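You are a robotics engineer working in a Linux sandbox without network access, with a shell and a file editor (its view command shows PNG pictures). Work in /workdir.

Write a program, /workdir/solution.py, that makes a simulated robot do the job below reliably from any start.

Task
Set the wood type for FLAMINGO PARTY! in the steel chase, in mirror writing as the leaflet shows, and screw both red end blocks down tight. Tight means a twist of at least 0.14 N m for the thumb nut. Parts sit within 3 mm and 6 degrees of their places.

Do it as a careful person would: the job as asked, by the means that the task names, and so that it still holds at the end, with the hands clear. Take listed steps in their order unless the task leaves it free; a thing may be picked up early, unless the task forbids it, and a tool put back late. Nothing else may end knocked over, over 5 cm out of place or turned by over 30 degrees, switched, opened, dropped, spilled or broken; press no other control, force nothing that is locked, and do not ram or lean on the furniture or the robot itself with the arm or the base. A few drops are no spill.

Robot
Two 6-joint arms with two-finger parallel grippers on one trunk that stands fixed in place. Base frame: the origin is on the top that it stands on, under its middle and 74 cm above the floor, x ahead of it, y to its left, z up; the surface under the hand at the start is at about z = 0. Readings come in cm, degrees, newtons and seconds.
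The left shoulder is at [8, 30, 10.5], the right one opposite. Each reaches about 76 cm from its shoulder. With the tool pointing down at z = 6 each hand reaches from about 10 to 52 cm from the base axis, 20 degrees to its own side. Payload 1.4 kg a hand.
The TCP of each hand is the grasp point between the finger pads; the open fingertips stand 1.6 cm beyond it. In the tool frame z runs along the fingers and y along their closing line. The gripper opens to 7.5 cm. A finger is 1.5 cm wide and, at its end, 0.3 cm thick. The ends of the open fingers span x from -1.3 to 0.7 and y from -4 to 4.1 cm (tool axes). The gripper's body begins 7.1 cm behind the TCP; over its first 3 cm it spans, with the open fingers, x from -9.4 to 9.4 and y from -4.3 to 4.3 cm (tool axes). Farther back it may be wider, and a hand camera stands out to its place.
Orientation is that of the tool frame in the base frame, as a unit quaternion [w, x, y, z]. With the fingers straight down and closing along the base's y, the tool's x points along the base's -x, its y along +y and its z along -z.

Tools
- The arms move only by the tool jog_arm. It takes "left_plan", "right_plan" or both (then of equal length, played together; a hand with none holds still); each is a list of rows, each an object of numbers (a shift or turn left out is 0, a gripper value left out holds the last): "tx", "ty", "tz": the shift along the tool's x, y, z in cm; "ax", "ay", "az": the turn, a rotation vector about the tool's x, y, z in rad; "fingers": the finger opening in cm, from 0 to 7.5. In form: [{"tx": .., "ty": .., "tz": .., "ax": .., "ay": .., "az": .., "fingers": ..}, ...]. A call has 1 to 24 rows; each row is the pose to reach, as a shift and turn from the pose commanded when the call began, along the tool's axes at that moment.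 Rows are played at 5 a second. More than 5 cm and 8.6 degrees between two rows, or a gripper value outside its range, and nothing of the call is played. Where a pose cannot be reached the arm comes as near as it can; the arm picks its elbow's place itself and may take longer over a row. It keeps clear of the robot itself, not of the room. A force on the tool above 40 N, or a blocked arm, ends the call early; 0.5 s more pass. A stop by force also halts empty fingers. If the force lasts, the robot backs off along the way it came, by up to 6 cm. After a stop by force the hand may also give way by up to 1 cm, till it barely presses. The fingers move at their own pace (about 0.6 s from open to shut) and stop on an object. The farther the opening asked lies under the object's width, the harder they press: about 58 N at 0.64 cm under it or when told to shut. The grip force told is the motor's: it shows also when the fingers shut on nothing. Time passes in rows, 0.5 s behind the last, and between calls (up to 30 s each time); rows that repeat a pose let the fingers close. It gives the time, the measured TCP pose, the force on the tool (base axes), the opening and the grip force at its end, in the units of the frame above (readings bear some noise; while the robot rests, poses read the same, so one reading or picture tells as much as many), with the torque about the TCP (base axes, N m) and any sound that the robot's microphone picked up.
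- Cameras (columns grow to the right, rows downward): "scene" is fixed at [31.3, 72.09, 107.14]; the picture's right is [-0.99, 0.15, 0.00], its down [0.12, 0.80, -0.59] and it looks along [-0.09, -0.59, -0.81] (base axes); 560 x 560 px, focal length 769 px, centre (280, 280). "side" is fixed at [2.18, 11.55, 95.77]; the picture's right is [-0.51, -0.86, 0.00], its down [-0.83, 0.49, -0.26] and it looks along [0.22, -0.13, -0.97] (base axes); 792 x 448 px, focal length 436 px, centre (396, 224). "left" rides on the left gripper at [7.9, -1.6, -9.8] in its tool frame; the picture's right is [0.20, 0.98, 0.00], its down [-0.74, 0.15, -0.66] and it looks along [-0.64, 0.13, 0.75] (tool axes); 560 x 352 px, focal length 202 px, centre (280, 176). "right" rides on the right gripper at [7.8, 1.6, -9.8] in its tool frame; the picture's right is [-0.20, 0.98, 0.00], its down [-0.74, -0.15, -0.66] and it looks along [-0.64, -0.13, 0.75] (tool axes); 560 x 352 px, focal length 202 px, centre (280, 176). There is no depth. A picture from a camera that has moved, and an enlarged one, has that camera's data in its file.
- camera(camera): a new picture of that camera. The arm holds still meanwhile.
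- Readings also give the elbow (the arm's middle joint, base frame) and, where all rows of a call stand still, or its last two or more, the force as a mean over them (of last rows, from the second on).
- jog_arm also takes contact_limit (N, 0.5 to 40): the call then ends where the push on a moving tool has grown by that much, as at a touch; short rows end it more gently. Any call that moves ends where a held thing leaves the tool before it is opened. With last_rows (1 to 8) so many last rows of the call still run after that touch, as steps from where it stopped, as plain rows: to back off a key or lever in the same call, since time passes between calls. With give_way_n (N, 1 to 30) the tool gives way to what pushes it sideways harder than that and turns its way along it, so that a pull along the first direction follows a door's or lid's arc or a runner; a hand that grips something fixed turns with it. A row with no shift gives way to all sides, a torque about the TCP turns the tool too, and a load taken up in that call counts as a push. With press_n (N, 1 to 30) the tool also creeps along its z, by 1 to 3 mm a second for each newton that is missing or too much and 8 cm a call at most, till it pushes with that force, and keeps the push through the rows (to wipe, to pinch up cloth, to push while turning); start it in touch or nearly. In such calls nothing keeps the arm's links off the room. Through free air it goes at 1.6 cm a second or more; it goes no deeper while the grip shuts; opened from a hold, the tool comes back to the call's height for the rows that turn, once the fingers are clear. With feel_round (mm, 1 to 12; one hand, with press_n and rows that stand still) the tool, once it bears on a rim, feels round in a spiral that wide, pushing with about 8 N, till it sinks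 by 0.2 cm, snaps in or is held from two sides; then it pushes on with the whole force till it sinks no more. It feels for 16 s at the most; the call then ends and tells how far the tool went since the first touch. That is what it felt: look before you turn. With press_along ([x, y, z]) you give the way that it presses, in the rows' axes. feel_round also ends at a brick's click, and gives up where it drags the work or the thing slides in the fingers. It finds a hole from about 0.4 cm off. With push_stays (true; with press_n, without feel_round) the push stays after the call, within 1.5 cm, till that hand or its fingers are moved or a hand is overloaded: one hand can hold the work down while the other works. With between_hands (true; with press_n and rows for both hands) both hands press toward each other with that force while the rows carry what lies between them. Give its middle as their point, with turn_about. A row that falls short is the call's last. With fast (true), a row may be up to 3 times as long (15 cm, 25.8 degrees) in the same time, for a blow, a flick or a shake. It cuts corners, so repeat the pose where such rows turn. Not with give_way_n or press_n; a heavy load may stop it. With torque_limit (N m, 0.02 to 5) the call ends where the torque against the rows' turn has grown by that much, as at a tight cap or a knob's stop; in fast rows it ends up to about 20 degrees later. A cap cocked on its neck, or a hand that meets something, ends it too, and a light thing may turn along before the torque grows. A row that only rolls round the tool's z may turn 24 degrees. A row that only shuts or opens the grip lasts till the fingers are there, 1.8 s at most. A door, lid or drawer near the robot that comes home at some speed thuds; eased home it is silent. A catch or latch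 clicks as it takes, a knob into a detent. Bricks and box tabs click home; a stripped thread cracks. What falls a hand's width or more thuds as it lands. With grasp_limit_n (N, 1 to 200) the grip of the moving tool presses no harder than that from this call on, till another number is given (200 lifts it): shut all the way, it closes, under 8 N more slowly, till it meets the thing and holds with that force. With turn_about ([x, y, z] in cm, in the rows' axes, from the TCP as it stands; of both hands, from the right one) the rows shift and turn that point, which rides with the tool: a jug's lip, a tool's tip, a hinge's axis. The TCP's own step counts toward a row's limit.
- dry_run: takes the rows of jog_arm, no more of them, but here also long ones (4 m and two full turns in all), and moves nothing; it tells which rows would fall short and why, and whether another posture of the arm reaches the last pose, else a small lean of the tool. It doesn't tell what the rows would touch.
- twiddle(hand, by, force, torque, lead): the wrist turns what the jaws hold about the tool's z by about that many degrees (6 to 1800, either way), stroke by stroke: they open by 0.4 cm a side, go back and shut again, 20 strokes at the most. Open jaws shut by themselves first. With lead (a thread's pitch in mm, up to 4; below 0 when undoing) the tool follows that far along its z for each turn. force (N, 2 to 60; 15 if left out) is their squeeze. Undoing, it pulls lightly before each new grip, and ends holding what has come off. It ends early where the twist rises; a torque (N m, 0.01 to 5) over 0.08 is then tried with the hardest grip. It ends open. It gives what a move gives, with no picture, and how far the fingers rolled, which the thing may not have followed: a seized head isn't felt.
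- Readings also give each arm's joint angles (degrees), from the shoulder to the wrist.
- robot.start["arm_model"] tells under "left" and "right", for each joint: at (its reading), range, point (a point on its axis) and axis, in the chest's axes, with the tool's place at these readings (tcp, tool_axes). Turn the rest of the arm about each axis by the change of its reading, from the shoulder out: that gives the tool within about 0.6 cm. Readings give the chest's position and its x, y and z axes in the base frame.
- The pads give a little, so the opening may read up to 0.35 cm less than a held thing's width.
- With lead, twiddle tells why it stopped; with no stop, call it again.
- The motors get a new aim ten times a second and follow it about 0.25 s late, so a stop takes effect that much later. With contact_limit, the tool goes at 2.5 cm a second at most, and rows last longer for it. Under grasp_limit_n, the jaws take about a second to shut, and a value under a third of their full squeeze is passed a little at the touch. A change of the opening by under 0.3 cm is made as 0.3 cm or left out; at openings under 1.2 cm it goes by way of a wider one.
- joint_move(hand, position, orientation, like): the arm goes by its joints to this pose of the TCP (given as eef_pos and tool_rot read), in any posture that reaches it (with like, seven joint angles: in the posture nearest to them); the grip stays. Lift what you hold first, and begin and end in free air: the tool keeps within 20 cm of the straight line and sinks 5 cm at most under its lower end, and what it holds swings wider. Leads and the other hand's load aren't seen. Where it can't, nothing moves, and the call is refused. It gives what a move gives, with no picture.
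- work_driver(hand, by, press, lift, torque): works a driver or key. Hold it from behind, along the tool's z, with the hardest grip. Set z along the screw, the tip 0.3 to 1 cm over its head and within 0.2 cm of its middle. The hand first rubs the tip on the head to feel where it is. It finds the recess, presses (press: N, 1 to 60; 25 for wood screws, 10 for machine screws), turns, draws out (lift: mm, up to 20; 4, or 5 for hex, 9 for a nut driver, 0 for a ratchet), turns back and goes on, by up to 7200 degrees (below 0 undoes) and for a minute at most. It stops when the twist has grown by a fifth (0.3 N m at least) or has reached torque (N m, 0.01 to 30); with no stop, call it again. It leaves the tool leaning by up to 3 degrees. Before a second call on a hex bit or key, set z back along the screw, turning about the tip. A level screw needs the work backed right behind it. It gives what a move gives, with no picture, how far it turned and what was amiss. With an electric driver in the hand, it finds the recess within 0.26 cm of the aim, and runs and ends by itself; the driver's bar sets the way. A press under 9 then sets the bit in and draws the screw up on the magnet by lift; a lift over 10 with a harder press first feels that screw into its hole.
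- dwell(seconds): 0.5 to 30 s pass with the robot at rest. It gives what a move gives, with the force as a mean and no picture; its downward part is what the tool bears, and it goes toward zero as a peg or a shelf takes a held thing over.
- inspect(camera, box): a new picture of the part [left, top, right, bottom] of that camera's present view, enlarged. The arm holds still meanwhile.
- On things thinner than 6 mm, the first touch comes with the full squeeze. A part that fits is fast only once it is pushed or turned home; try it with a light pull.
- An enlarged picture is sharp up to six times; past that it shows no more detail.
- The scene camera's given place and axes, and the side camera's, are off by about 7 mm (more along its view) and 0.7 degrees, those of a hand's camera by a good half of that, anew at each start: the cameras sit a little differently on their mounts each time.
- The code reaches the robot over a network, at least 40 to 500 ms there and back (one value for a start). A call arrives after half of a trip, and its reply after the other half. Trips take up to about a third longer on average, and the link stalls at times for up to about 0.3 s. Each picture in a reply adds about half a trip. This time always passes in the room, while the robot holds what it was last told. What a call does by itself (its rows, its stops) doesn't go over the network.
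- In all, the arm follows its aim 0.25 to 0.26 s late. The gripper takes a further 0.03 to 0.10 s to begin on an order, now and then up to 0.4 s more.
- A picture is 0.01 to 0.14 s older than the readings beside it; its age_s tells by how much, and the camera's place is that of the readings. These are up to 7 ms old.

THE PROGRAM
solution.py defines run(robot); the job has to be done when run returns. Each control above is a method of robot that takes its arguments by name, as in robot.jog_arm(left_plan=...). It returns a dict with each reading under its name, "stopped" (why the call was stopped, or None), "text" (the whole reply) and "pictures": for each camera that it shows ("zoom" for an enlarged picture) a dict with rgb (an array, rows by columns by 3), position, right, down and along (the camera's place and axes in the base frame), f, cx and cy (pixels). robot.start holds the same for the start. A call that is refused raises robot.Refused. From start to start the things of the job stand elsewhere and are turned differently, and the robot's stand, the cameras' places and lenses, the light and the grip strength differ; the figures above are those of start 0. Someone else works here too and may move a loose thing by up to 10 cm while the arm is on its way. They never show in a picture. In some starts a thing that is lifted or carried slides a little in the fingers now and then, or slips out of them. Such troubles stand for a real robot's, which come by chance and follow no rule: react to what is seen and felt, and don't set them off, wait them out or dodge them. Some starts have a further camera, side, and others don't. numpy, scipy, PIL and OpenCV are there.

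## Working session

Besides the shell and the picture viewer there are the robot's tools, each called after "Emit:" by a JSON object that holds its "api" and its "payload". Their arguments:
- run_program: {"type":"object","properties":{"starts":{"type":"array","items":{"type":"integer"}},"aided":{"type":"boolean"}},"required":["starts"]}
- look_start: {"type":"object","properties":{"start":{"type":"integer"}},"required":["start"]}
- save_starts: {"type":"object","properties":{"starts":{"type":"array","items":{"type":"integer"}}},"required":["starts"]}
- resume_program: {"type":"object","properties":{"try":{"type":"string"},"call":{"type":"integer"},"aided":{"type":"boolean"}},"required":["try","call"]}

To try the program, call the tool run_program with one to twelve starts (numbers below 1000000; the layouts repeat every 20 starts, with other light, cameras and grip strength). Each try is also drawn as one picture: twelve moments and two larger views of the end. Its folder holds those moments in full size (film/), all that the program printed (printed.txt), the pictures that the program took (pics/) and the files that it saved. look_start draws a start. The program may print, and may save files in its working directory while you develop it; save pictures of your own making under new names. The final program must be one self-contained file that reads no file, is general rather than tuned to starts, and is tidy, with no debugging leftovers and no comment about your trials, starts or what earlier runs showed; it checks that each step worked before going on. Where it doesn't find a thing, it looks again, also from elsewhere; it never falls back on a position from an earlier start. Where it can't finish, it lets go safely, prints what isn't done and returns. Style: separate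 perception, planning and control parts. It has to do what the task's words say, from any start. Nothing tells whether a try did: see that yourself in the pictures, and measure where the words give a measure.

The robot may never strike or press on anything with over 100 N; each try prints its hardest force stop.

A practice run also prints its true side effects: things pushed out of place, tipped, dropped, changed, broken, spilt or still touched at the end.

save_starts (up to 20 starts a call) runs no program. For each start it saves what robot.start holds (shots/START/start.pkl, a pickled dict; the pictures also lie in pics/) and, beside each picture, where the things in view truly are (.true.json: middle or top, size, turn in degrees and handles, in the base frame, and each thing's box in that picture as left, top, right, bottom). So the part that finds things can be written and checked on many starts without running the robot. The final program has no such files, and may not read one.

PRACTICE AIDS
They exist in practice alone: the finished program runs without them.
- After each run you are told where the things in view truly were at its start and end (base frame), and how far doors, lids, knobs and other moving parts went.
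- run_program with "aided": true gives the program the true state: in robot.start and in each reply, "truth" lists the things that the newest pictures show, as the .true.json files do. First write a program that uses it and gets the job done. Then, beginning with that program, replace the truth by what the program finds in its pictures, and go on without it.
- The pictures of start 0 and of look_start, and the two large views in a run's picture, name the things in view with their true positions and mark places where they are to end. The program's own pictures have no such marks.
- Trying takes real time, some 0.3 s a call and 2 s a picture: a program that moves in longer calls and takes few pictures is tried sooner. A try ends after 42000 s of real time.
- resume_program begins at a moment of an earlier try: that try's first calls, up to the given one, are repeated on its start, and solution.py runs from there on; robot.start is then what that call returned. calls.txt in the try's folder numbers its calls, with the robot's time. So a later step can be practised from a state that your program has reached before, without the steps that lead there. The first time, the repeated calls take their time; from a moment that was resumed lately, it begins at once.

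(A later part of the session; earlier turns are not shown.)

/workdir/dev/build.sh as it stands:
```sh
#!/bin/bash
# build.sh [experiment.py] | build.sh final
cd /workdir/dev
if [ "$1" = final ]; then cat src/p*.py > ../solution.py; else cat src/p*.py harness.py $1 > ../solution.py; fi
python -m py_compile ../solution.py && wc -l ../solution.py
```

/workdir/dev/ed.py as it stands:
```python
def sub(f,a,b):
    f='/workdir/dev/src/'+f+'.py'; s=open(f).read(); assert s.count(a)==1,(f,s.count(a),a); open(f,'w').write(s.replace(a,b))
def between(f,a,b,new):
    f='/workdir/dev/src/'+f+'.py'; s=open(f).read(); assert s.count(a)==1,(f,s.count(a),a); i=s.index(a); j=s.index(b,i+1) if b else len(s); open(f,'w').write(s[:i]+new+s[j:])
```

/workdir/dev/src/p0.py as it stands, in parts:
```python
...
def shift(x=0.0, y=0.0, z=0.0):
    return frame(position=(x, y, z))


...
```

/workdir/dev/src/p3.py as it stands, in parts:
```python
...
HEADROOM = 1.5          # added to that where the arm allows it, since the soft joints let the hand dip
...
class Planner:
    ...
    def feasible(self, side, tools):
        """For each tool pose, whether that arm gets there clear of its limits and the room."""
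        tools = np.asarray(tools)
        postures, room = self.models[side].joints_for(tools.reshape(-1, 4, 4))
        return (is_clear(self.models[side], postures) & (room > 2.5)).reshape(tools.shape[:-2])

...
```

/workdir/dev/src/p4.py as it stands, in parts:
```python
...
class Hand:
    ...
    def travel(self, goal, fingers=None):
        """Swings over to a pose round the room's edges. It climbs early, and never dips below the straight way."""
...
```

```bash
cd /workdir/dev && sed -n 1,260p src/p4.py
```

```text
# ======================================================================================
# Control: one arm, and its camera
# ======================================================================================

class Interrupted(Exception):
    """A step didn't go as planned; looking again and starting it anew may help."""


class GiveUp(Exception):
    """The job can't be taken any further."""


class Hand:
    """Moves one arm to poses in the world, and makes up for the friction in its joints."""
    FRICTION_LAG = np.array([0.18, 0.56, 0.38, 0.24, 0.22, 0.25])  # degrees
    STIFFNESS = np.array([1.4, 1.4, 1.4, 0.175, 0.175, 0.175])     # N m a degree
    ROLL_FRICTION = 0.04    # N m

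    def __init__(self, robot, side, base):
        self.robot, self.side = robot, side
        self.kinematics = Kinematics(robot.start, side)
        self.model = Calibration(self.kinematics, told_pose(robot.start['pictures'][side]), base)
        self.read(robot.start)
        self.aim = self.joints          # the posture last commanded
        self.bias = np.zeros(6)         # what the aim has to lead by, besides friction
        self.aim_known = True
        self.parked = self.is_shut = False

    def read(self, reply):
        w, x, y, z = reply[f'{self.side}_tool_rot']
        told = frame(Rotation.from_quat([x, y, z, w]).as_matrix(), reply[f'{self.side}_eef_pos'])
        coarse = np.array(reply[f'{self.side}_joint angles'], float)[Kinematics.JOINTS]
        self.joints = self.kinematics.inverse(told[None], coarse)[0][0]
        self.width = reply[f'{self.side}_width']
        self.force = np.array(reply[f'{self.side}_wrist_force'])

    @property
    def pose(self):
        return self.model.tool(self.joints)

    def rows(self, aims, fingers=None):
        steps = [log6(inv(self.kinematics.tool(self.aim)) @ pose)
                 for pose in self.kinematics.tool(np.asarray(aims))]
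        for before, step in zip(steps, steps[1:]):
            if np.linalg.norm(step[3:] - before[3:]) > np.pi:     # past half a turn, keep on the same way round
                step[3:] -= 2 * np.pi * unit(step[3:])
        grip = {} if fingers is None else {'fingers': float(np.clip(fingers, 0, 7.5))}
        return [dict(zip(('tx', 'ty', 'tz', 'ax', 'ay', 'az'), map(float, step)), **grip) for step in steps]

    def call(self, aims, fingers=None, **options):
        """One call of the robot. Gives its reply, with 'stopped' set also where it ended far short."""
        self.parked = False
        try:
            reply = self.robot.jog_arm(**{f'{self.side}_plan': self.rows(aims, fingers)}, **options)
        except self.robot.Refused as refusal:
            raise Interrupted(f'a move of the {self.side} arm was refused: {refusal}') from refusal
        self.is_shut = self.is_shut if fingers is None else fingers == 0
        self.read(reply)
        self.aim, stopped = aims[-1], reply['stopped']
        if any('out of reach' in key for key in reply):
            self.aim_known = False
            if np.abs(self.aim - self.bias - self.joints).max() > 2:
                stopped = stopped or 'out of reach'
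        if 'is now the measured one' in (stopped or ''):
            self.aim, self.aim_known = self.joints, True
        elif stopped:       # the robot has moved its aim by itself
            self.aim, self.aim_known = self.joints + self.bias, False
        return {**reply, 'stopped': stopped}

    def regain_aim(self):
        """In free air: names the present posture outright, so that the aim is known again."""
        pose = self.kinematics.tool(self.joints)
        x, y, z, w = Rotation.from_matrix(pose[:3, :3]).as_quat().tolist()
        try:
            reply = self.robot.joint_move(hand=self.side, position=pose[:3, 3].tolist(), orientation=[w, x, y, z],
                                          like=np.insert(self.joints, 2, 0).tolist())
        except self.robot.Refused:
            return
        self.aim, self.aim_known, self.bias = self.joints, True, np.zeros(6)
        self.read(reply)

    def strain(self, posture, force):
        """How far the joints' aims must lie beyond a posture to push with that force there."""
        tool, twists = self.kinematics.forward(posture)
        force = force @ self.model.base[:3, :3]
        wrench = np.r_[force, np.cross(apply(tool, Z * FINGER_REACH), force)]
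        return wrench @ twists / 100 / self.STIFFNESS

    def lead_through(self, postures, strains=0.0):
        """Aims for these postures, in which each joint leads by its friction, a row apart."""
        aims, before = [], self.joints
        last, lead = self.aim, np.clip(self.aim - self.bias - self.joints, -self.FRICTION_LAG, self.FRICTION_LAG)
        for posture, strain in zip(postures, np.broadcast_to(strains, np.shape(postures))):
            moving = np.abs(posture - before) > 0.06
            lead = np.where(moving, self.FRICTION_LAG * np.sign(posture - before), lead)
            before = np.where(moving, posture, before)
            aim = np.clip(posture + lead + strain + self.bias, *(self.kinematics.limits + (0.5, -0.5)).T)
            a, b = self.kinematics.tool(np.array([last, aim]))
            parts = int(np.ceil(max(distance(a, b) / 4.8, angle_between(a, b) / 8.3, 0.1)))
            aims += list(np.linspace(last, aim, parts + 1)[1:])
            last = aim
        return aims

    def play(self, postures, fingers=None, strains=0.0):
        aims = self.lead_through(postures, strains)
        for first in range(0, len(aims), 24):
            reply = self.call(aims[first:first + 24], fingers)
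            if reply['stopped']:
                raise Interrupted(f"the {self.side} arm was stopped: {reply['stopped']}")

    def postures(self, legs):
        """Joint angles along straight legs, each given as its end pose and its number of rows."""
        poses, start = [], self.pose
        for end, count in legs:
            step = log6(inv(start) @ end)
            poses += [start @ exp6(step * share) for share in np.arange(1, count + 1) / count]
            start = end
        postures, room = self.model.joints_for(poses, self.joints)
        if room.min() < -3:
            raise Interrupted(f'the {self.side} arm would meet its limits')
        return postures

    def glide(self, *legs, fingers=None):
        self.play(self.postures(legs), fingers)

    def push(self, *legs):
        """Slides along what the hand touches. Each leg also names the force at its end."""
        postures = self.postures([(end, count) for end, count, _ in legs])
        forces = [np.zeros(3)]
        for _, count, force in legs:
            forces += list(np.linspace(forces[-1], force, count + 1)[1:])
        self.play(postures, strains=[self.strain(*row) for row in zip(postures, forces[1:])])

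    def learn_bias(self):
        """In free air: what the joints trail by beyond their friction will be made up for."""
        lag = self.aim - self.bias - self.joints
        excess = lag - np.clip(lag, -self.FRICTION_LAG, self.FRICTION_LAG)
        self.bias = np.clip(self.bias + 0.5 * excess, -0.8, 0.8)

    def settle(self, goal, tolerance, tries=3):
        """Corrects the aim in free air till the TCP is that near a pose."""
        for _ in range(tries):
            if not is_near(self.pose, goal, tolerance, 1.2):
                self.learn_bias()
                self.glide((goal, 2))

    def descend(self, above, goal):
        """Brings the open fingers down around something. False if they land on top of it."""
        self.settle(above, 0.2)
        self.glide((goal, 3))
        if self.pose[2, 3] > goal[2, 3] + 0.55:
            return False
        self.settle(goal, 0.16)
        return distance(self.pose, goal) < 0.5

    def travel(self, goal, fingers=None):
        """Swings over to a pose round the room's edges. It climbs early, and never dips below the straight way."""
        if not self.aim_known:
            self.regain_aim()
        (end,), (room,) = self.model.joints_for([goal])
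        if room < 0:
            raise Interrupted(f"the {self.side} arm can't get there")
        count = int(max(distance(self.pose, goal) / 3.8, np.abs(end - self.joints).max() / 7.5)) + 1
        shares = np.r_[np.arange(1, count) / count, 1 - 0.35 / count, 1 - 0.08 / count, 1]
        postures = self.joints + np.outer(shares, end - self.joints)
        straight = self.pose[2, 3] + shares * (goal[2, 3] - self.pose[2, 3])
        for early in (0, HEADROOM / 2, HEADROOM):
            lifts = np.clip(goal[2, 3], straight, straight + early) - self.model.tool(postures)[:, 2, 3]
            postures = self.bent(postures, np.outer(lifts.clip(0), Z))
        inwards = unit(self.model.foot - self.model.tool(postures)[:, :2, 3]) * np.sin(np.pi * shares)[:, None]
        ways = [self.bent(postures, cm * inwards @ [X, Y]) for cm in range(0, 9, 2)]
        self.play(max(ways, key=lambda way: is_clear(self.model, way).sum()), fingers)
        self.learn_bias()

    def bent(self, postures, shifts):
        """These postures with the tool shifted, wherever the arm allows that."""
        poses = self.model.tool(postures)
        poses[:, :3, 3] += shifts
        detour, room = self.model.joints_for(poses, postures)
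        usable = (room > 0) & (np.abs(detour - postures).max(1) < 30)
        return np.where(usable[:, None], detour, postures)

    def rise(self, height=6.4):
        """Takes the TCP straight up to that height, or as near to it as the arm allows."""
        pose = self.pose
        lifts = np.arange(0.5, height - pose[2, 3] + 0.25, 0.5)
        if len(lifts):
            room = self.model.joints_for([shift(z=lift) @ pose for lift in lifts], self.joints)[1]
            lift = lifts[room > 0].max(initial=0)
            self.glide((shift(z=min(lift, 0.8)) @ pose, 1), (shift(z=lift) @ pose, 1 + int(lift / 2)))

    def can_reach(self, *poses, margin=0.5):
        """Asks the robot, which knows its own body, whether the arm can take these poses."""
        inwards = shift(*margin * unit(self.model.foot - poses[-1][:2, 3]))
        postures, room = self.model.joints_for([inwards @ pose for pose in poses])
        if room.min() < 0:
            return False
        way = np.linspace(self.joints, postures[0], 7)[1:-1]
        try:
            reply = self.robot.dry_run(**{f'{self.side}_plan': self.rows([*way, *postures])})
        except self.robot.Refused:
            return False
        short = next((value for key, value in reply.items() if 'fall short' in key), '')
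        return all(int(row) <= len(way) for row in re.findall(r'\d+', short.split('(')[0]))

    def relax(self):
        """Takes the push off whatever the hand touches."""
        self.call([self.joints + self.bias])

    def grip(self, opening):
        self.call([self.aim, self.aim], opening)

    def has(self, span):
        """Whether the fingers are shut on something that wide."""
        return -0.45 < self.width - span < 0.2

    def twist(self, degrees, torque):
        """Turns what the fingers hold clockwise. True if that torque was met."""
        start = self.pose
        angles = np.linspace(0, -degrees, 2 + int(abs(degrees) / 7.8))[1:]
        postures = self.postures([(turn(Z, angle, start[:3, 3]) @ start, 1) for angle in angles])
        reply = self.call(self.lead_through(postures)[:24], torque_limit=torque)
        slipping_at = reply[f'{self.side}_torque'][2] - self.ROLL_FRICTION
        return 'torque' in (reply['stopped'] or '') or slipping_at > torque


class Arms:
    """Both hands, of which only one at a time is out over the bench."""

    def __init__(self, hands, planner):
        self.hands, self.planner = hands, planner
        self.busy_side = None

    def use(self, side):
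        self.park(but=side)
        return self.hands[side]

    def park(self, but=None):
        self.busy_side = but
        for side, hand in self.hands.items():
            if side != but and not hand.parked:
                hand.rise()
                hand.travel(self.planner.parking(side))
                hand.parked = True
                hand.aim_known = False      # whatever stops the other arm also moves this one's aim


class Eyes:
    """Takes pictures and works out where they were taken from."""

    def __init__(self, robot, hands, base):
        self.robot, self.hands, self.base = robot, hands, base
        self.gains = {}
        self.camera = self.wide = None
        self.closeups = []

    def look(self, camera):
        """A new wide view. A hand's view also teaches that hand where it truly is."""
        picture = self.robot.camera(camera=camera)['pictures'][camera]
        return self.take_in(camera, picture)
```

```bash
cd /workdir/dev && cat src/p3.py
```

```text
# ======================================================================================
# Planning: grasps, stopovers and viewpoints
# ======================================================================================

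CARRY_HEIGHT = 3.5      # least height of a carried part's underside: above set type and studs
HEADROOM = 1.5          # added to that where the arm allows it, since the soft joints let the hand dip
ENTRY_TILT = 8          # a block enters its row with one edge first
NUT_OPENING = 2.8
ENTRY_GAP = 0.55        # and this far from its neighbour
HOLD_SLACK = 0.25       # how much worse than planned a hold may turn out
LEANS = (-40, 45)       # how far the fingers can be swung towards the hand's camera, and away from it
GRIP_Y = {END_BLOCK: (END_FRONT + END_STEP) / 2}    # other parts are taken by their middle
FINGERS_DOWN = frame(np.diag([-1.0, 1.0, -1.0]))
HAND_POINTS = np.array([(x, y, z) for outline, ys in (
    (((-9.4, -7.1), (-5, -7.1), (-0.5, -7.1)), np.linspace(-5, 5, 7)),                  # rail
    (((7.0, -10.4), (8.5, -8.9), (9.3, -9.7), (10.1, -10.5)), np.linspace(-3, 3, 5)),   # camera
    (((-7.5, -19.5), (-1.5, -19.5)), (-3, 3)))                                          # motor
    for x, z in outline for y in ys])
WRIST_POINTS = np.array([(x, y, z) for x, z in ((-13, -14), (-13, -20), (-8, -27), (0, -27)) for y in (-3.5, 3.5)])
WRIST_STRAIGHT = (90, 0)    # the last two joints' angles at which those points hold in the tool's frame


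def seats_in_order():
    """Each part's kind and pose in the chase, in the order of the leaflet's steps."""
    steps = []
    for x, row in zip(ROW_X, ROWS):
        y = ROW_START
        for name in row:
            steps.append((TYPE[name], shift(x, y + TYPE[name].width / 2, CHASE_FLOOR)))
            y += TYPE[name].width
    steps += [(END_BLOCK, shift(x, STUD_Y, CHASE_FLOOR)) for x in ROW_X]
    return steps + [(NUT, shift(x, STUD_Y, CHASE_FLOOR + END_PLATE)) for x in ROW_X]


def finger_points(opening):
    """Points on both fingers. A finger widens upwards on the side away from the camera."""
    return np.array([(x, sign * (opening / 2 + thickness), FINGER_REACH - up)
                     for up in np.r_[np.arange(0, 2.9, 0.2), np.arange(3.4, 8.7, 0.65)]
                     for x in np.linspace(-0.6 - up, 0.65, min(3 + round(2 * up), 8))
                     for thickness in (0, 0.3 + 0.3 * up) for sign in (-1, 1)])


SHUT_ON_TYPE, BETWEEN_FINGERS = finger_points(TYPE_LENGTH), finger_points(0)


def reaching(point, heading, lean=0.0):
    """The tool's pose with its fingertips at a point, swung away from its camera by lean."""
    return flat(*point, heading) @ FINGERS_DOWN @ turn(Y, -lean) @ shift(z=-FINGER_REACH)


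def overhang(shape, hold):
    """How far the fingers stand out past a held block's leading face, where a neighbour would be."""
    fingers = apply(inv(hold), SHUT_ON_TYPE)
    return shape.low[1] - fingers[fingers[:, 2] < TYPE_BODY + 0.1, 1].min(initial=9)


def holds(part):
    """Ways to hold a part: its pose in the tool, and a cost."""
    return ((upright_holds(part.shape) if part.is_upright else [])
            + (fallen_holds(part) if tilt_of(part.pose) > 10 else []))


def low_tips(lean):
    """How close to the mat the fingertips can go."""
    return 0.35 + 0.009 * abs(lean)


def upright_holds(shape):
    if shape is NUT:
        return [(inv(reaching((0, 0, low_tips(lean)), heading, lean)), abs(lean) / 10)
                for heading in range(-180, 180, 20) for lean in (LEANS[0], -30, 0, 15, 30, 42)]
    found = []
    for lean, heading in product((LEANS[0], -33, -25, -12, 0, 10, 20, 30, 40), (-90, 90, 0, 180)):
        if shape is END_BLOCK and heading % 180 == 0:       # lengthwise, only its low plate offers a grip
            found.append((inv(reaching((0, shape.middle[1], low_tips(lean)), heading, lean)), 3 + abs(lean) / 15))
            continue
        tips = np.array([0, GRIP_Y.get(shape, 0), (1.05 if shape is END_BLOCK else 1.2) + 0.005 * abs(lean)])
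        if lean < -30:      # close to an arm's foot, only a skewed hold may be left; the pads square it
            found += [(inv(reaching(tips, heading + skewed, lean) @ shift(x=-0.3)), 4) for skewed in (-14, 14)]
        if heading % 180 == 0:
            found.append((inv(reaching(tips, heading, lean)), 2 + abs(lean) / 15))
            continue
        excess = overhang(shape, inv(reaching(tips, heading, lean))) + 0.15
        back = excess if 0 < excess < shape.width / 2 + 0.1 else 0
        found.append((inv(reaching(tips + Y * back, heading, lean)), abs(lean - (20 if heading < 0 else 5)) / 15))
    return found


def fallen_holds(part):
    """Holds across each axis that lies about level; the more one can right the part, the cheaper.

    As a last resort, level fingers take a part that leans on something by its edges.
    """
    shape, found = part.shape, []
    core = np.array([0, GRIP_Y.get(shape, 0), min(shape.prisms[0].top / 2 + 0.1, shape.middle[2])])
    for axis, sign, by_edges in product(np.eye(3), (1, -1), (False, True)):
        closing = sign * part.pose[:3, :3] @ axis
        if not (0.25 < abs(closing[2]) < 0.85 if by_edges else abs(closing[2]) < 0.6):
            continue
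        closing = unit(closing * (1, 1, not by_edges))
        down = way_down(closing)
        grip = frame(np.c_[np.cross(closing, down), closing, down],
                     apply(part.pose, np.where(axis, shape.middle, core)))
        for lean, depth in product((LEANS[0], -25, -12, 0, 15, 30, LEANS[1]), (0.3, 0.05, -0.2, -0.5)):
            hold = inv(grip @ shift(z=depth) @ turn(Y, -lean) @ shift(z=-FINGER_REACH)) @ part.pose
            left_over = max(tilt_of(levelled(top_first(hold, shape))) - 15, 0)
            found.append((hold, 2 + (25 if by_edges else left_over / 4) + abs(lean) / 40 - 3 * depth))
    return found


def way_down(closing):
    """The steepest way for fingers that close along this line to come down around a part."""
    return unit(closing * closing[2] - Z)


def top_first(hold, shape):
    """A nut is the same both ways up, so its face that is nearer to the hand counts as its top."""
    return hold @ turn(X, 180, shape.middle) if shape is NUT and hold[2, 2] > 0 else hold


def span_of(shape, hold):
    """How wide a held part is between the pads."""
    return np.ptp(apply(hold, shape.corners)[:, 1])


def levelled(hold):
    """The attitude in which to set a held part down: upright if the hand can lean far enough."""
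    options = []
    for up in (*hold[:3, :3].T, *-hold[:3, :3].T):
        if abs(up[1]) < 0.7:
            wanted = np.degrees(np.arctan2(-up[0], -up[2]))
            lean = np.clip(wanted, *LEANS)
            options.append((abs(wanted - lean) - 22 * up @ hold[:3, 2], lean))
    attitude = frame((reaching((0, 0, 0), 0, min(options)[1]) @ hold)[:3, :3])
    return turn(Z, -yaw_of(attitude)) @ attitude


def squared(hold, shape):
    """A hold as it is once the pads have shut: the part centred and square between them."""
    if shape is NUT and abs(hold[1, 2]) < 0.7:
        aside = np.cross(Y, hold[:3, 2])
        level = frame(np.c_[unit(aside), Y, np.cross(unit(aside), Y)])
    else:
        closing = hold[:3, np.argmax(np.abs(hold[1, :3]))]
        level = exp6(np.r_[0, 0, 0, np.cross(closing * np.sign(closing[1]), Y)]) @ frame(hold[:3, :3])
    grip = apply(inv(hold), Z * 1.2)
    pose = frame(position=Z * 1.2) @ level @ shift(*-grip)
    return shift(y=-apply(pose, shape.middle)[1]) @ pose


def lifted(tool, shape, hold):
    """The tool's pose straight above this one, with a held part high enough to be carried."""
    return shift(z=CARRY_HEIGHT - apply(tool @ hold, shape.corners)[:, 2].min()) @ tool


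def room_clearance(points):
    """How far each point is from anywhere that the leaflet's stand, the tray or the wall may be."""
    x, y, z = np.moveaxis(points, -1, 0)
    leaflet = np.maximum(-apply(inv(LEAFLET), points)[..., 0], np.abs(y) - MAT_HALF[1])
    tray = np.maximum.reduce([TRAY_Y - y, z - TRAY_TOP, np.abs(x) - MAT_HALF[0]])
    return np.minimum.reduce([leaflet, tray, y - WALL_Y])


def is_clear(model, postures):
    """For each posture of an arm, whether the hand's body and wrist stay off the room and the bench."""
    straight = np.c_[postures[:, :4], np.tile(WRIST_STRAIGHT, (len(postures), 1))]
    hand = np.hstack([np.einsum('nij,pj->npi', tools[:, :3, :3], points) + tools[:, None, :3, 3]
                      for tools, points in ((model.tool(postures), HAND_POINTS), (model.tool(straight), WRIST_POINTS))])
    return (room_clearance(hand).min(1) > 0.5) & (hand[..., 2].min(1) > 0.6)


def part_clearance(points, parts):
    """The least distance from these points to those parts, each taken as a few boxes."""
    least = 9.0
    for part in parts:
        if np.linalg.norm(part.centre[:2] - points[0, :2]) < 16:
            local = apply(inv(part.pose), points)
            for prism in part.shape.prisms:
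                beyond = np.maximum(prism.corners.min((0, 1)) - local, local - prism.corners.max((0, 1)))
                least = min(least, (np.linalg.norm(beyond.clip(0), axis=1) + beyond.max(1).clip(None, 0)).min())
    return least


@dataclass
class Grasp:
    side: str
    hold: np.ndarray        # the part's pose in the tool
    hover: np.ndarray       # the tool's poses: at carrying height,
    above: np.ndarray       # with the fingertips just over the part,
    tool: np.ndarray        # and around it
    opening: float
    cost: float
    direct: bool            # whether the part can go into its seat like this


class Planner:
    """Chooses hands and poses from what is known of the bench. It moves nothing."""

    def __init__(self, bench, models):
        self.bench, self.models = bench, models

    def open_seats(self):
        return [entry for entry in seats_in_order() if not self.bench.has_seated(*entry)]

    def feasible(self, side, tools):
        """For each tool pose, whether that arm gets there clear of its limits and the room."""
        tools = np.asarray(tools)
        postures, room = self.models[side].joints_for(tools.reshape(-1, 4, 4))
        return (is_clear(self.models[side], postures) & (room > 2.5)).reshape(tools.shape[:-2])

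    def seats(self, shape, seat):
        """The poses in the world that count as this seat."""
        return [self.bench.chase @ seat @ turn(Z, yaw) for yaw in (range(-180, 180, 20) if shape is NUT else [0])]

    def suits(self, shape, hold, slack=0.0):
        """Whether a part held like this can go into its seat without the fingers in the way."""
        tool = inv(hold)
        if shape is NUT:
            return tilt_of(tool @ FINGERS_DOWN) < 32 + 20 * slack
        lowest = apply(tool, SHUT_ON_TYPE)[:, 2].min()
        return (abs(tool[0, 1]) > 0.99 and apply(tool, HAND_POINTS)[:, 2].min() > 3.5 - slack
                and overhang(shape, hold) < 0.1 + slack
                and CHASE_TOP - CHASE_FLOOR - 0.05 < lowest < shape.high[2] - 0.45 + slack / 2)

    def goals(self, side, shape, all_holds, seat, slack=0.0):
        """For each hold, the poses of the part at which that hand could seat it."""
        found, seats = [[] for _ in all_holds], self.seats(shape, seat)
        trials = [(i, goal) for i, hold in enumerate(all_holds) if self.suits(shape, hold, slack) for goal in seats]
        ways = []
        for i, goal in trials:
            tool = goal @ inv(all_holds[i])
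            tilt = turn(self.bench.chase[:3, 1], -ENTRY_TILT * (shape.body == 'wood'), goal[:3, 3])
            ways.append([lifted(tool, shape, all_holds[i]), shift(z=1.2) @ tilt @ tool, tool])
        for (i, goal), works in zip(trials, self.feasible(side, ways).all(1) if ways else []):
            if works:
                found[i].append(goal)
        return found

    def goal(self, side, shape, hold, seat):
        """The best pose at which that hand can seat a held part, or None."""
        return min(self.goals(side, shape, [hold], seat, HOLD_SLACK)[0], default=None,
                   key=lambda goal: self.awkwardness(side, goal @ inv(hold)))

    def hand_room(self, tool, opening, part=None):
        """How far the hand stays from everything but that part. Its body needs more room."""
        others = [other for other in self.bench.parts() if other is not part]
        known_free = 0 if part is None else -room_clearance(apply(part.pose, part.shape.corners)).min(initial=0)
        least = 9.0
        for points, margin in ((finger_points(opening), 0), (HAND_POINTS, 0.4)):
            points = apply(tool, points)
            above_floor = (points[:, 2] - self.bench.floor(points)).min() - margin - 0.1
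            least = min(least, part_clearance(points, others) - margin, room_clearance(points).min() + known_free,
                        9 if above_floor > 0 else above_floor)
        return least

    def straddles(self, tool, part=None):
        """Whether something other than that part and the studs would lie between the fingers."""
        others = [other for other in self.bench.parts() if other is not part and other.shape is not STUD]
        return part_clearance(apply(tool, BETWEEN_FINGERS), others) < 0.1

    def way_in(self, side, part, hold):
        """The tool's three poses on the way to a grasp. Near its own foot, an arm comes in aslant."""
        tool = part.pose @ inv(hold)
        down = way_down(tool[:3, 1])
        depth = apply(tool, Z * FINGER_REACH) @ down - (apply(part.pose, part.shape.corners) @ down).min()
        above = shift(*-down * (depth + 0.6)) @ tool
        away = tool[:2, 3] - self.models[side].foot
        outwards = shift(*unit(away) * np.clip(15 - np.linalg.norm(away), 0, 3))
        hover = outwards @ lifted(above, part.shape, hold)
        hover[2, 3] = max(hover[2, 3], above[2, 3] + 1)
        return hover, above, tool

    def grasps(self, part, seat, busy_side=None):
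        """All feasible grasps of a loose part, the best first."""
        shape, found = part.shape, []
        options = holds(part)
        for side in SIDES:
            ways = [self.way_in(side, part, hold) for hold, _ in options]
            chosen = np.flatnonzero(self.feasible(side, [way[::2] for way in ways]).all(1))
            all_goals = self.goals(side, shape, [options[i][0] for i in chosen], seat)
            for i, goals in zip(chosen, all_goals):
                (hold, cost), tool = options[i], ways[i][-1]
                span = span_of(shape, hold)
                room, opening = max((min(self.hand_room(tool, span + 2 * gap, part), gap), span + 2 * gap)
                                    for gap in (0.25, 0.45, 0.7))
                if room < 0.05:
                    continue
                cost += 12 * max(0.45 - room, 0) + 0.5 * (side != busy_side) + self.awkwardness(side, tool)
                cost += 10 * self.straddles(tool, part)
                cost += min((angle_between(goal, part.pose) / 180 for goal in goals), default=5.5)
                found.append(Grasp(side, hold, *ways[i], opening, cost, bool(goals)))
        return sorted(found, key=lambda grasp: grasp.cost)

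    def awkwardness(self, side, tool):
        """A cost for a long reach, for a hand close to its own arm, and for a camera on the far side."""
        foot = self.models[side].foot
        away = tool[:2, 3] - foot
        reach = np.linalg.norm(away)
        nearest = np.linalg.norm(apply(tool, HAND_POINTS)[:, :2] - foot, axis=1).min()
        return (reach / 40 + max(reach - 44, 0) / 2 + 1.5 * max(9.5 - nearest, 0)
                + 0.4 * (1 + unit(away) @ unit(tool[:2, 0])))

    def stopovers(self, side, shape, hold, seat, start):
        """Poses on the mat where that hand can leave a held part for a better grasp, best first."""
        target = apply(self.bench.chase, seat[:3, 3])
        places = []
        for x in np.arange(-12, 11, 2.0):
            for y in np.arange(-30, 31, 2.0):
                point = np.array([x, y, 1.0])
                room = min(part_clearance(point[None], self.bench.loose), self.bench.beside_chase(point)) - shape.radius
                if room > 0.8:
                    way = np.linalg.norm(point[:2] - start[:2]) + 1.5 * np.linalg.norm(point - target)
                    places.append((way + 8 * max(2.2 - room, 0), x, y))
        ranked = sorted((cost + abs(yaw) / 10, x, y, yaw) for cost, x, y in places for yaw in range(-180, 180, 30))
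        attitude = levelled(hold)
        resting = attitude @ shift(*-shape.middle)
        opening = span_of(shape, hold) + 1.4
        resting = shift(z=max(-apply(resting, shape.corners)[:, 2].min(),
                              0.25 - apply(resting @ inv(hold), finger_points(opening))[:, 2].min())) @ resting
        poses = [flat(x, y, 0, yaw) @ resting for _, x, y, yaw in ranked]
        tools = [pose @ inv(hold) for pose in poses]
        works = self.feasible(side, [(tool, lifted(tool, shape, hold)) for tool in tools]).all(1)
        poses = [pose for pose, ok in zip(poses, works) if ok]

        def is_free(pose):
            return self.hand_room(pose @ inv(hold), opening) > 0.3 and not self.straddles(pose @ inv(hold))

        def helps(pose):
            """Whether the best grasp from there seats the part, or at least turns it further upright."""
            return any(grasp.direct or tilt_of(levelled(grasp.hold)) < tilt_of(attitude) - 45
                       for grasp in self.grasps(self.bench.fallen(shape, pose), seat)[:1])

        yield from filter(helps, filter(is_free, poses[:20] + poses[20::max(1, len(poses) // 40)]))
        yield from filter(is_free, poses)

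    def stroke(self, tips, busy_side):
        """The hand that best turns a nut with its fingertips there, and its first and last heading."""
        options = []
        for side, model in self.models.items():
            away = tips[:2] - model.foot
            headings = np.degrees(np.arctan2(away[1], away[0])) + np.arange(-100, 101, 5)
            tools = np.array([reaching(tips, heading) for heading in headings])
            works = self.feasible(side, [(tool, shift(z=1.5) @ tool) for tool in tools]).all(1)
            ends = [(heading, min(self.hand_room(tool, NUT_OPENING), 0.4))
                    for heading, tool in zip(headings[works], tools[works])]
            cost = np.linalg.norm(away) + 15 * (side != busy_side)
            options += [(first - last + 400 * room + 100 * last_room - cost, side, first, last)
                        for first, room in ends for last, last_room in ends if 30 <= first - last <= 170]
        return max(options)[1:] if options else None

    def parking(self, side):
        """A pose beyond the mat's end, out of the other arm's way."""
        x, y = self.models[side].foot
        sign = 1 if side == 'left' else -1
        aside = sign * np.clip(39 - sign * y, 0, 20)
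        return reaching((x + np.sqrt(24 ** 2 - aside ** 2), y + aside, 9.5), np.degrees(np.arcsin(aside / 24)))

    def viewpoints(self, side, point):
        """Tool poses from which that hand's camera sees a point of the bench, the best first."""
        away = point[:2] - self.models[side].foot
        bearing = np.degrees(np.arctan2(away[1], away[0]))
        poses = [flat(*point[:2], 0, bearing + swing)
                 @ reaching(((height + 1.6) * -np.tan(np.radians(lean + 15)) + 3.2, 0, height), 0, lean)
                 for swing in (0, -50, 50, -100, 100) for lean in (0, 15, 30, -15) for height in (10, 7)]
        other, = set(SIDES) - {side}
        other_arm = np.array([self.models[other].foot, self.parking(other)[:2, 3]])
        return [pose for pose, ok in zip(poses, self.feasible(side, poses))
                if ok and np.linalg.norm(other_arm - pose[:2, 3], axis=1).min() > 20]
```

```bash
cd /workdir/dev && sed -n 1,330p src/p6.py
```

```text
# ======================================================================================
# The job
# ======================================================================================

NUT_TORQUE = 0.2        # N m; well over the 0.14 that count as tight
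RETRY_STEPS = ((0, 0, 0), (0, 0.1, 0), (0.12, 0, 2), (-0.12, 0, -2))    # across and along the row, turn


@dataclass
class Load:
    """A part in a hand."""
    hand: Hand
    shape: Shape
    hold: np.ndarray    # its pose in the tool
    span: float         # its width between the pads

    @property
    def is_held(self):
        return self.hand.has(self.span)

    @property
    def pose(self):
        return self.hand.pose @ self.hold

    def tool_for(self, pose):
        return pose @ inv(self.hold)

    def above(self, pose):
        return lifted(self.tool_for(pose), self.shape, self.hold)

    def pin(self, eye, point, axes):
        """Moves the belief along the line of sight, which a picture leaves open, to agree with a point."""
        ray = unit(self.pose[:3, 3] - eye)
        slide = (point - self.pose[:3, 3])[axes] @ ray[axes] / (ray[axes] @ ray[axes] + 0.01)
        self.hold = inv(self.hand.pose) @ shift(*ray * np.clip(slide, -0.45, 0.45)) @ self.pose


class Job:
    def __init__(self, robot):
        pictures = robot.start['pictures']
        mat = find_mat(pictures.values())
        if mat is None:
            mat = find_mat(robot.camera(camera=name)['pictures'][name] for name in pictures)
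        if mat is None:
            raise GiveUp("the cutting mat isn't to be seen")
        hands = {side: Hand(robot, side, inv(mat)) for side in SIDES}
        self.bench = Bench()
        self.planner = Planner(self.bench, {side: hand.model for side, hand in hands.items()})
        self.arms = Arms(hands, self.planner)
        self.eyes = Eyes(robot, hands, inv(mat))
        self.scout = Scout(self.arms, self.eyes, self.planner, self.bench)
        self.load = None
        self.last_seen = None   # where the part in question was last
        self.left_at = None     # the place in the chase at which it was let go
        self.tried = []         # the tool poses in which it was to be taken
        self.upset = False      # whether something went wrong near the set type

    def run(self):
        self.persist(self.scout.get_bearings)
        for _ in range(2 * len(seats_in_order())):
            if self.planner.open_seats():
                self.persist(self.install_next)
        set_type = [entry for entry in self.bench.seated if entry[0].body == 'wood']
        for entry in self.persist(self.scout.unconfirmed, set_type):
            self.bench.unbook(entry)
        if self.planner.open_seats():
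            raise GiveUp("the type doesn't stay in place")
        self.persist(self.arms.park)

    def persist(self, step, *arguments):
        """Starts a step anew for as long as there is hope for it."""
        for attempt in range(24):
            try:
                if attempt:
                    self.recover()
                return step(*arguments)
            except Interrupted as reason:
                trouble = reason
        raise GiveUp(trouble)

    def recover(self):
        """Brings the busy hand up into free air, and notices if it has lost its part."""
        load = self.load
        if load is not None:
            load.hand.grip(0)
            if not load.is_held:
                self.last_seen, self.load = load.pose[:3, 3], None
        if self.arms.busy_side is not None:
            hand = self.arms.hands[self.arms.busy_side]
            self.upset |= self.bench.beside_chase(hand.pose[:3, 3]) < 2
            if self.load is None and hand.is_shut:
                hand.grip(hand.width + 0.9)
            hand.rise()

    def withdraw(self):
        """Lets go of the load and takes both hands away, as far as that can be done."""
        with suppress(Interrupted, GiveUp):
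            self.recover()
            if self.load is not None:
                self.put_aside(np.eye(4))
        with suppress(Interrupted):
            if self.load is not None:
                self.lower(self.bench.fallen(self.load.shape, self.load.pose).pose)
                self.let_go(0.7)
            self.arms.park()

    def install_next(self):
        shape, seat = self.planner.open_seats()[0]
        if self.load is not None:
            self.put_aside(seat)
        if self.left_at is None:
            known = sum(part.shape is shape for part in self.bench.of_kind(shape))
            if self.last_seen is not None and known < self.bench.wanted(shape):
                self.scout.look_at(self.last_seen)
            if (self.upset or shape is END_BLOCK and not self.tried) and not self.bench.strays():
                self.upset = False
                if not self.scout.proofread():
                    raise Interrupted('the type has been upset')
            self.scout.find(shape)
            self.fetch(shape, seat)
            if self.load.shape is not shape:
                raise Interrupted(f'the {self.load.shape.name} is in the way')
            self.bring_to_seat(seat)
        if shape is NUT:
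            self.tighten()
        else:
            stand_off = apply(inv(self.bench.chase @ seat), self.check_seat(shape).pose[:3, 3])[1]
            self.left_at = shift(y=max(stand_off, 0)) @ self.left_at
            self.upset |= stand_off > 0.2
        self.bench.book(shape, self.left_at)
        self.last_seen, self.left_at, self.tried = None, None, []

    # ---- fetching ----

    def choose_grasp(self, shape, seat):
        """The best grasp of a part of that kind, or of one that is in its way."""
        wanted = self.bench.of_kind(shape)
        beside = [part for part in self.bench.loose if part.quality > GOOD_FIT and part not in wanted
                  and any(distance(part.pose, other.pose) < 5 for other in wanted)]
        for parts in (self.bench.strays()[-1:], wanted, beside):
            options = [(grasp.cost + 2 * (part.shape is not shape) + (not part.certain)
                        + 2 * sum(is_near(tool, grasp.tool, 1.5, 6) for tool in self.tried), grasp, part)
                       for part in parts for grasp in self.planner.grasps(part, seat, self.arms.busy_side)]
            options = sorted(options, key=lambda option: option[0])[:40]
            for margin, (_, grasp, part) in product((0.5, 0), options):
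                if self.arms.use(grasp.side).can_reach(grasp.hover, grasp.above, grasp.tool, margin=margin):
                    self.tried.append(grasp.tool)
                    return grasp, part
        for part in wanted:
            self.last_seen = part.centre
            self.bench.forget(part)
        raise Interrupted(f'no hand can take the {shape.name}')

    def approach(self, shape, seat):
        """Takes a hand over the part to fetch. Gives the grasp, and the part as seen from there."""
        for part in dict.fromkeys(self.bench.of_kind(shape) + self.bench.strays()[-1:]):
            if self.bench.is_astray(part):
                self.last_seen = part.centre
                self.scout.examine(part)
        grasp, part = self.choose_grasp(shape, seat)
        if not part.may_be(shape):
            shape = part.shape
        hand = self.arms.use(grasp.side)
        hand.rise()
        hand.travel(grasp.hover, fingers=max(grasp.opening, 4.5))
        self.last_seen = part.centre
        self.scout.survey(hand.side, but=part)
        closeup = self.eyes.closeup(part.centre, shape.radius + 0.8, 60)
        self.bench.forget(part)
        seen, astray = identify(closeup, self.bench, part), self.bench.is_astray(part)
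        if seen.quality <= GOOD_FIT - 0.2 * astray or not (astray or is_new(closeup, seen, self.bench.fixed())):
            raise Interrupted(f"the {shape.name} isn't where it was")
        self.bench.note(seen)
        if seen.shape is not shape and seen.is_upright and not astray:
            raise Interrupted(f'the {seen.shape.name} was taken for the {shape.name}')
        options = [option for option in self.planner.grasps(seen, seat, hand.side) if option.side == hand.side
                   and option.cost < grasp.cost + 2 and is_near(option.tool, grasp.tool, 2, 15)]
        if not options:
            raise Interrupted(f'the {shape.name} needs another grasp')
        return min(options, key=lambda option: option.cost + angle_between(option.tool, grasp.tool) / 2), seen

    def fetch(self, shape, seat):
        grasp, part = self.approach(shape, seat)
        hand, shape = self.arms.hands[grasp.side], part.shape
        hand.glide((grasp.above, 3), fingers=grasp.opening)
        if not hand.descend(grasp.above, grasp.tool):
            raise Interrupted(f"the fingers didn't get round the {shape.name}")
        as_it_lay = top_first(inv(hand.pose) @ part.pose, shape)
        hand.grip(0)
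        hold = squared(as_it_lay, shape)
        if hand.has(span_of(shape, hold)):
            self.load = Load(hand, shape, hold, span_of(shape, hold))
        elif self.bench.is_astray(part) and span_of(shape, hold) < hand.width < span_of(shape, as_it_lay):
            self.load = Load(hand, shape, as_it_lay, hand.width)
        else:
            raise Interrupted(f"the fingers didn't shut on the {shape.name}")
        self.bench.forget(part)
        hand.glide((grasp.above, 3), (grasp.hover, 2))

    def carry_over(self, pose):
        """Takes the load over a pose, and looks how it lies in the fingers by then."""
        hand, lowest = self.load.hand, self.load.above(pose)
        higher = (shift(z=extra) @ lowest for extra in (HEADROOM, HEADROOM / 2))
        hand.travel(next(filter(hand.can_reach, higher), lowest))
        self.inspect_load()

    def inspect_load(self):
        load = self.load
        self.scout.look(load.hand.side)
        if not load.is_held:
            raise Interrupted(f'the {load.shape.name} has slipped out')
        closeup = self.eyes.closeup(apply(load.pose, load.shape.middle), load.shape.radius + 0.3, 80)
        part = fit_held(behind_type(closeup, self.bench, load.shape, load.pose), load.hand.pose, load.shape, load.hold)
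        if part.quality > 0.45:
            load.hold = inv(load.hand.pose) @ part.pose

    def let_go(self, gap):
        load = self.load
        load.hand.relax()
        load.hand.grip(load.span + 2 * gap)
        self.last_seen, self.load = load.pose[:3, 3], None
        load.hand.rise()

    def put_aside(self, seat):
        """Leaves the load on the mat, where it can be taken in a better way."""
        load = self.load
        hand = self.arms.use(load.hand.side)
        places = self.planner.stopovers(hand.side, load.shape, load.hold, seat, load.pose[:3, 3])
        pose = next((pose for pose in islice(places, 40)
                     if hand.can_reach(load.above(pose), load.tool_for(pose))), None)
        if pose is None:
            raise GiveUp(f'there is no place to put the {load.shape.name} down')
        self.carry_over(pose)
        if not self.lower(pose):
            self.bench.note(Part(load.shape, pose, quality=0, certain=False))
            raise Interrupted(f'something lies where the {load.shape.name} was to go')
        self.bench.note(self.bench.fallen(load.shape, pose))
        self.let_go(0.7)

    def lower(self, pose):
        """Sets the load down at a pose. False if it meets something well above that."""
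        hand, tool = self.load.hand, self.load.tool_for(pose)
        hand.glide((shift(z=0.7) @ tool, 3), (shift(z=-0.2) @ tool, 3))
        return hand.pose[2, 3] < tool[2, 3] + 0.85

    # ---- seating ----

    def bring_to_seat(self, seat):
        """Puts the load in its place in the chase and lets go."""
        load = self.load
        hand, shape = load.hand, load.shape
        insert = {NUT: self.onto_stud, END_BLOCK: self.thread_on}.get(shape, self.slide_in)
        for across, along, angle in RETRY_STEPS:
            goal = self.planner.goal(hand.side, shape, load.hold, seat)
            if goal is None or not self.arms.use(hand.side).can_reach(load.above(goal), load.tool_for(goal)):
                break
            place = inv(self.bench.chase) @ goal
            self.carry_over(goal)
            if self.eyes.wide.located and not self.scout.chase_seen:
                self.scout.look_for_chase()
            elif self.planner.suits(shape, load.hold, HOLD_SLACK):
                if insert(shift(across, along) @ place @ turn(Z, angle) if shape.body == 'wood' else place):
                    self.left_at = place
                    return self.let_go(0.45)
                self.scout.look_for_chase()
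        raise Interrupted(f"the {shape.name} doesn't go into its place as it is held")

    def is_down(self):
        return self.load.pose[2, 3] < CHASE_FLOOR + 0.35

    def slide_in(self, place):
        """Dips one edge of a block into its row, finds the wall with it, and packs the block."""
        load, hand, chase = self.load, self.load.hand, self.bench.chase
        across, along, up = chase[:3, :3].T
        x, y, z = place[:3, 3]
        entry = shift(y=max(self.bench.row_end(x) + load.shape.width / 2 - y, 0) + ENTRY_GAP) @ place
        tilted = turn(Y, -ENTRY_TILT, entry[:3, 3] - X * TYPE_LENGTH / 2) @ entry

        def dipped(short, depth):
            """The tool's pose with that edge so short of the wall, and so far below the wall's top."""
            return load.tool_for(chase @ shift(short, 0, CHASE_TOP - z - depth) @ tilted)

        hand.glide((dipped(0.38, -1.5), 3), (dipped(0.38, -0.5), 2))
        hand.settle(dipped(0.38, -0.5), 0.15)
        level, home = load.tool_for(chase @ entry), load.tool_for(chase @ place)
        hand.push((dipped(0.38, 0.35), 3, -0.3 * up),
                  (dipped(0.12, 0.4), 3, -0.5 * up - 3 * across),
                  (dipped(0, 0.45), 4, -0.5 * up - 3.5 * across),
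                  (level, 5, -2 * up - 2.5 * across),
                  (level, 2, -2 * up))
        if not self.is_down():
            return False
        hand.push((level, 1, -up), (home, 3, -up - along), (home, 3, -up - 3 * along))
        return True

    def is_on_stud(self, place):
        """Looks whether the load has the stud in its hole, or rests on top of it."""
        load = self.load
        load.hand.relax()
        self.inspect_load()
        taken = load.pose[2, 3] < STUD_TOP - 0.33
        top = np.r_[apply(self.bench.chase, place[:3, 3])[:2], STUD_TOP]
        load.pin(self.eyes.wide.pose[:3, 3], top, [0, 1] if taken else [2])
        return taken

    def onto_stud(self, place):
        """Lowers the load's hole onto the stud. Each miss is seen, and made up for in the next go."""
        load, hand = self.load, self.load.hand
        drift = np.zeros(2)
        for _ in range(7):
            tool = shift(*-drift) @ load.tool_for(self.bench.chase @ shift(z=STUD_TOP - place[2, 3]) @ place)
            hand.glide((shift(z=0.8) @ tool, 3), (shift(z=0.4) @ tool, 2))
            hand.settle(shift(z=0.4) @ tool, 0.13, tries=2)
            hand.glide((shift(z=-0.2) @ tool, 3), (shift(z=-0.85) @ tool, 3))
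            if self.is_on_stud(place):
                return True
            drift = 0.5 * (drift + np.clip(hand.pose[:2, 3] - tool[:2, 3], -0.3, 0.3))
            hand.glide((shift(z=0.4) @ hand.pose, 1))
        return False

    def thread_on(self, place):
        """Puts an end block over its stud, and eases it into its row with its free edge first."""
        load, hand = self.load, self.load.hand
        if not self.onto_stud(shift(y=0.05) @ place):
            return False
        for angle in (0, 1.5, -1.5):
            goal = self.bench.chase @ place @ turn(Z, angle)
            wall = 1 if (inv(goal) @ load.pose)[0, 3] > 0 else -1     # the one that it may rest on
            tilted = load.tool_for(shift(z=CHASE_TOP - CHASE_FLOOR - 0.15) @ goal @ turn(Y, -4 * wall))
            level, outwards = load.tool_for(goal), wall * goal[:3, 0]
```

```bash
cd /workdir/dev && python - <<'E'
from ed import *
sub('p6', """        higher = (shift(z=extra) @ lowest for extra in (HEADROOM, HEADROOM / 2))
        hand.travel(next(filter(hand.can_reach, higher), lowest))
""", """        higher = np.array([shift(z=extra) @ lowest for extra in (HEADROOM, HEADROOM / 2)])
        hand.travel(next(filter(hand.can_reach, higher[self.planner.feasible(hand.side, higher)]), lowest))
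""")
E
./build.sh e0.py && sed -n 330,460p src/p6.py
```

```text
2725 ../solution.py
            level, outwards = load.tool_for(goal), wall * goal[:3, 0]
            hand.push((tilted, 4, -Z + 1.5 * outwards),
                      (tilted, 4, -1.5 * Z - 2.5 * outwards),
                      (level, 4, -2.5 * Z - 1.5 * outwards),
                      (level, 3, -2.5 * Z))
            if self.is_down() or self.is_on_stud(place) and self.is_down():
                return True
        return False

    def tighten(self):
        """Screws the nut that sits on its stud down, till two strokes in a row meet the torque."""
        seated = self.left_at[2, 3]
        height, stops, turned = NUT_START, 0, False
        for _ in range(16):
            nut = self.look_at_seat(NUT, height - seated) if turned else self.check_seat(NUT, height - seated)
            height = height if nut is None else nut.pose[2, 3]
            if stops >= 2 and height < seated + 0.2:
                return
            tips = np.r_[apply(self.bench.chase, self.left_at[:3, 3])[:2], max(height + 0.25, seated + 0.4)]
            stroke = self.planner.stroke(tips, self.arms.busy_side)
            if stroke is None:
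                raise GiveUp('no hand can turn a thumb nut')
            side, first, last = stroke
            tool = reaching(tips, first)
            if side != self.arms.busy_side:     # that hand has to see the nut for itself first
                self.arms.use(side).travel(shift(z=2) @ tool, fingers=NUT_OPENING)
            elif stops:
                stops = stops + 1 if self.turn_nut(tool, 40) else 0
            else:
                stops, turned = int(any(self.turn_nut(tool, first - last) for _ in range(4))), True
        raise GiveUp("a thumb nut doesn't come tight")

    def turn_nut(self, tool, degrees):
        """One stroke from that pose on. True if it met the torque."""
        hand, above = self.arms.hands[self.arms.busy_side], shift(z=1.2) @ tool
        hand.travel(above, fingers=NUT_OPENING)
        if not hand.descend(above, tool):
            raise Interrupted("the fingers didn't get round a thumb nut")
        hand.grip(0)
        if not hand.has(2 * NUT_RADIUS):
            raise Interrupted("the fingers didn't shut on a thumb nut")
        tight = hand.twist(degrees, NUT_TORQUE)
        hand.grip(NUT_OPENING)
        hand.rise(above[2, 3])
        return tight

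    def look_at_seat(self, shape, rise):
        """The part that was left in the chase, if need be as seen from elsewhere, or None."""
        place = shift(z=rise) @ self.left_at
        self.scout.look(self.arms.busy_side)
        part = self.scout.see_seated(shape, place)
        if part is not None:
            return part
        self.scout.look_for_chase()
        views = self.scout.walk_round(apply(self.bench.chase, place[:3, 3]))
        return next(filter(None, (self.scout.see_seated(shape, place) for _ in views)), None)

    def check_seat(self, shape, rise=0.0):
        part = self.look_at_seat(shape, rise)
        if part is None:
            self.left_at = None
            raise Interrupted(f"the {shape.name} isn't in its place")
        return part


def run(robot):
    job = None
    try:
        job = Job(robot)
        job.run()
    except GiveUp as reason:
        print(f'Stopped: {reason}.')
        left = job.planner.open_seats() if job else seats_in_order()
        print('Not in place or not tight:', ', '.join(shape.name for shape, _ in left) or 'none')
        if job:
            job.withdraw()
```

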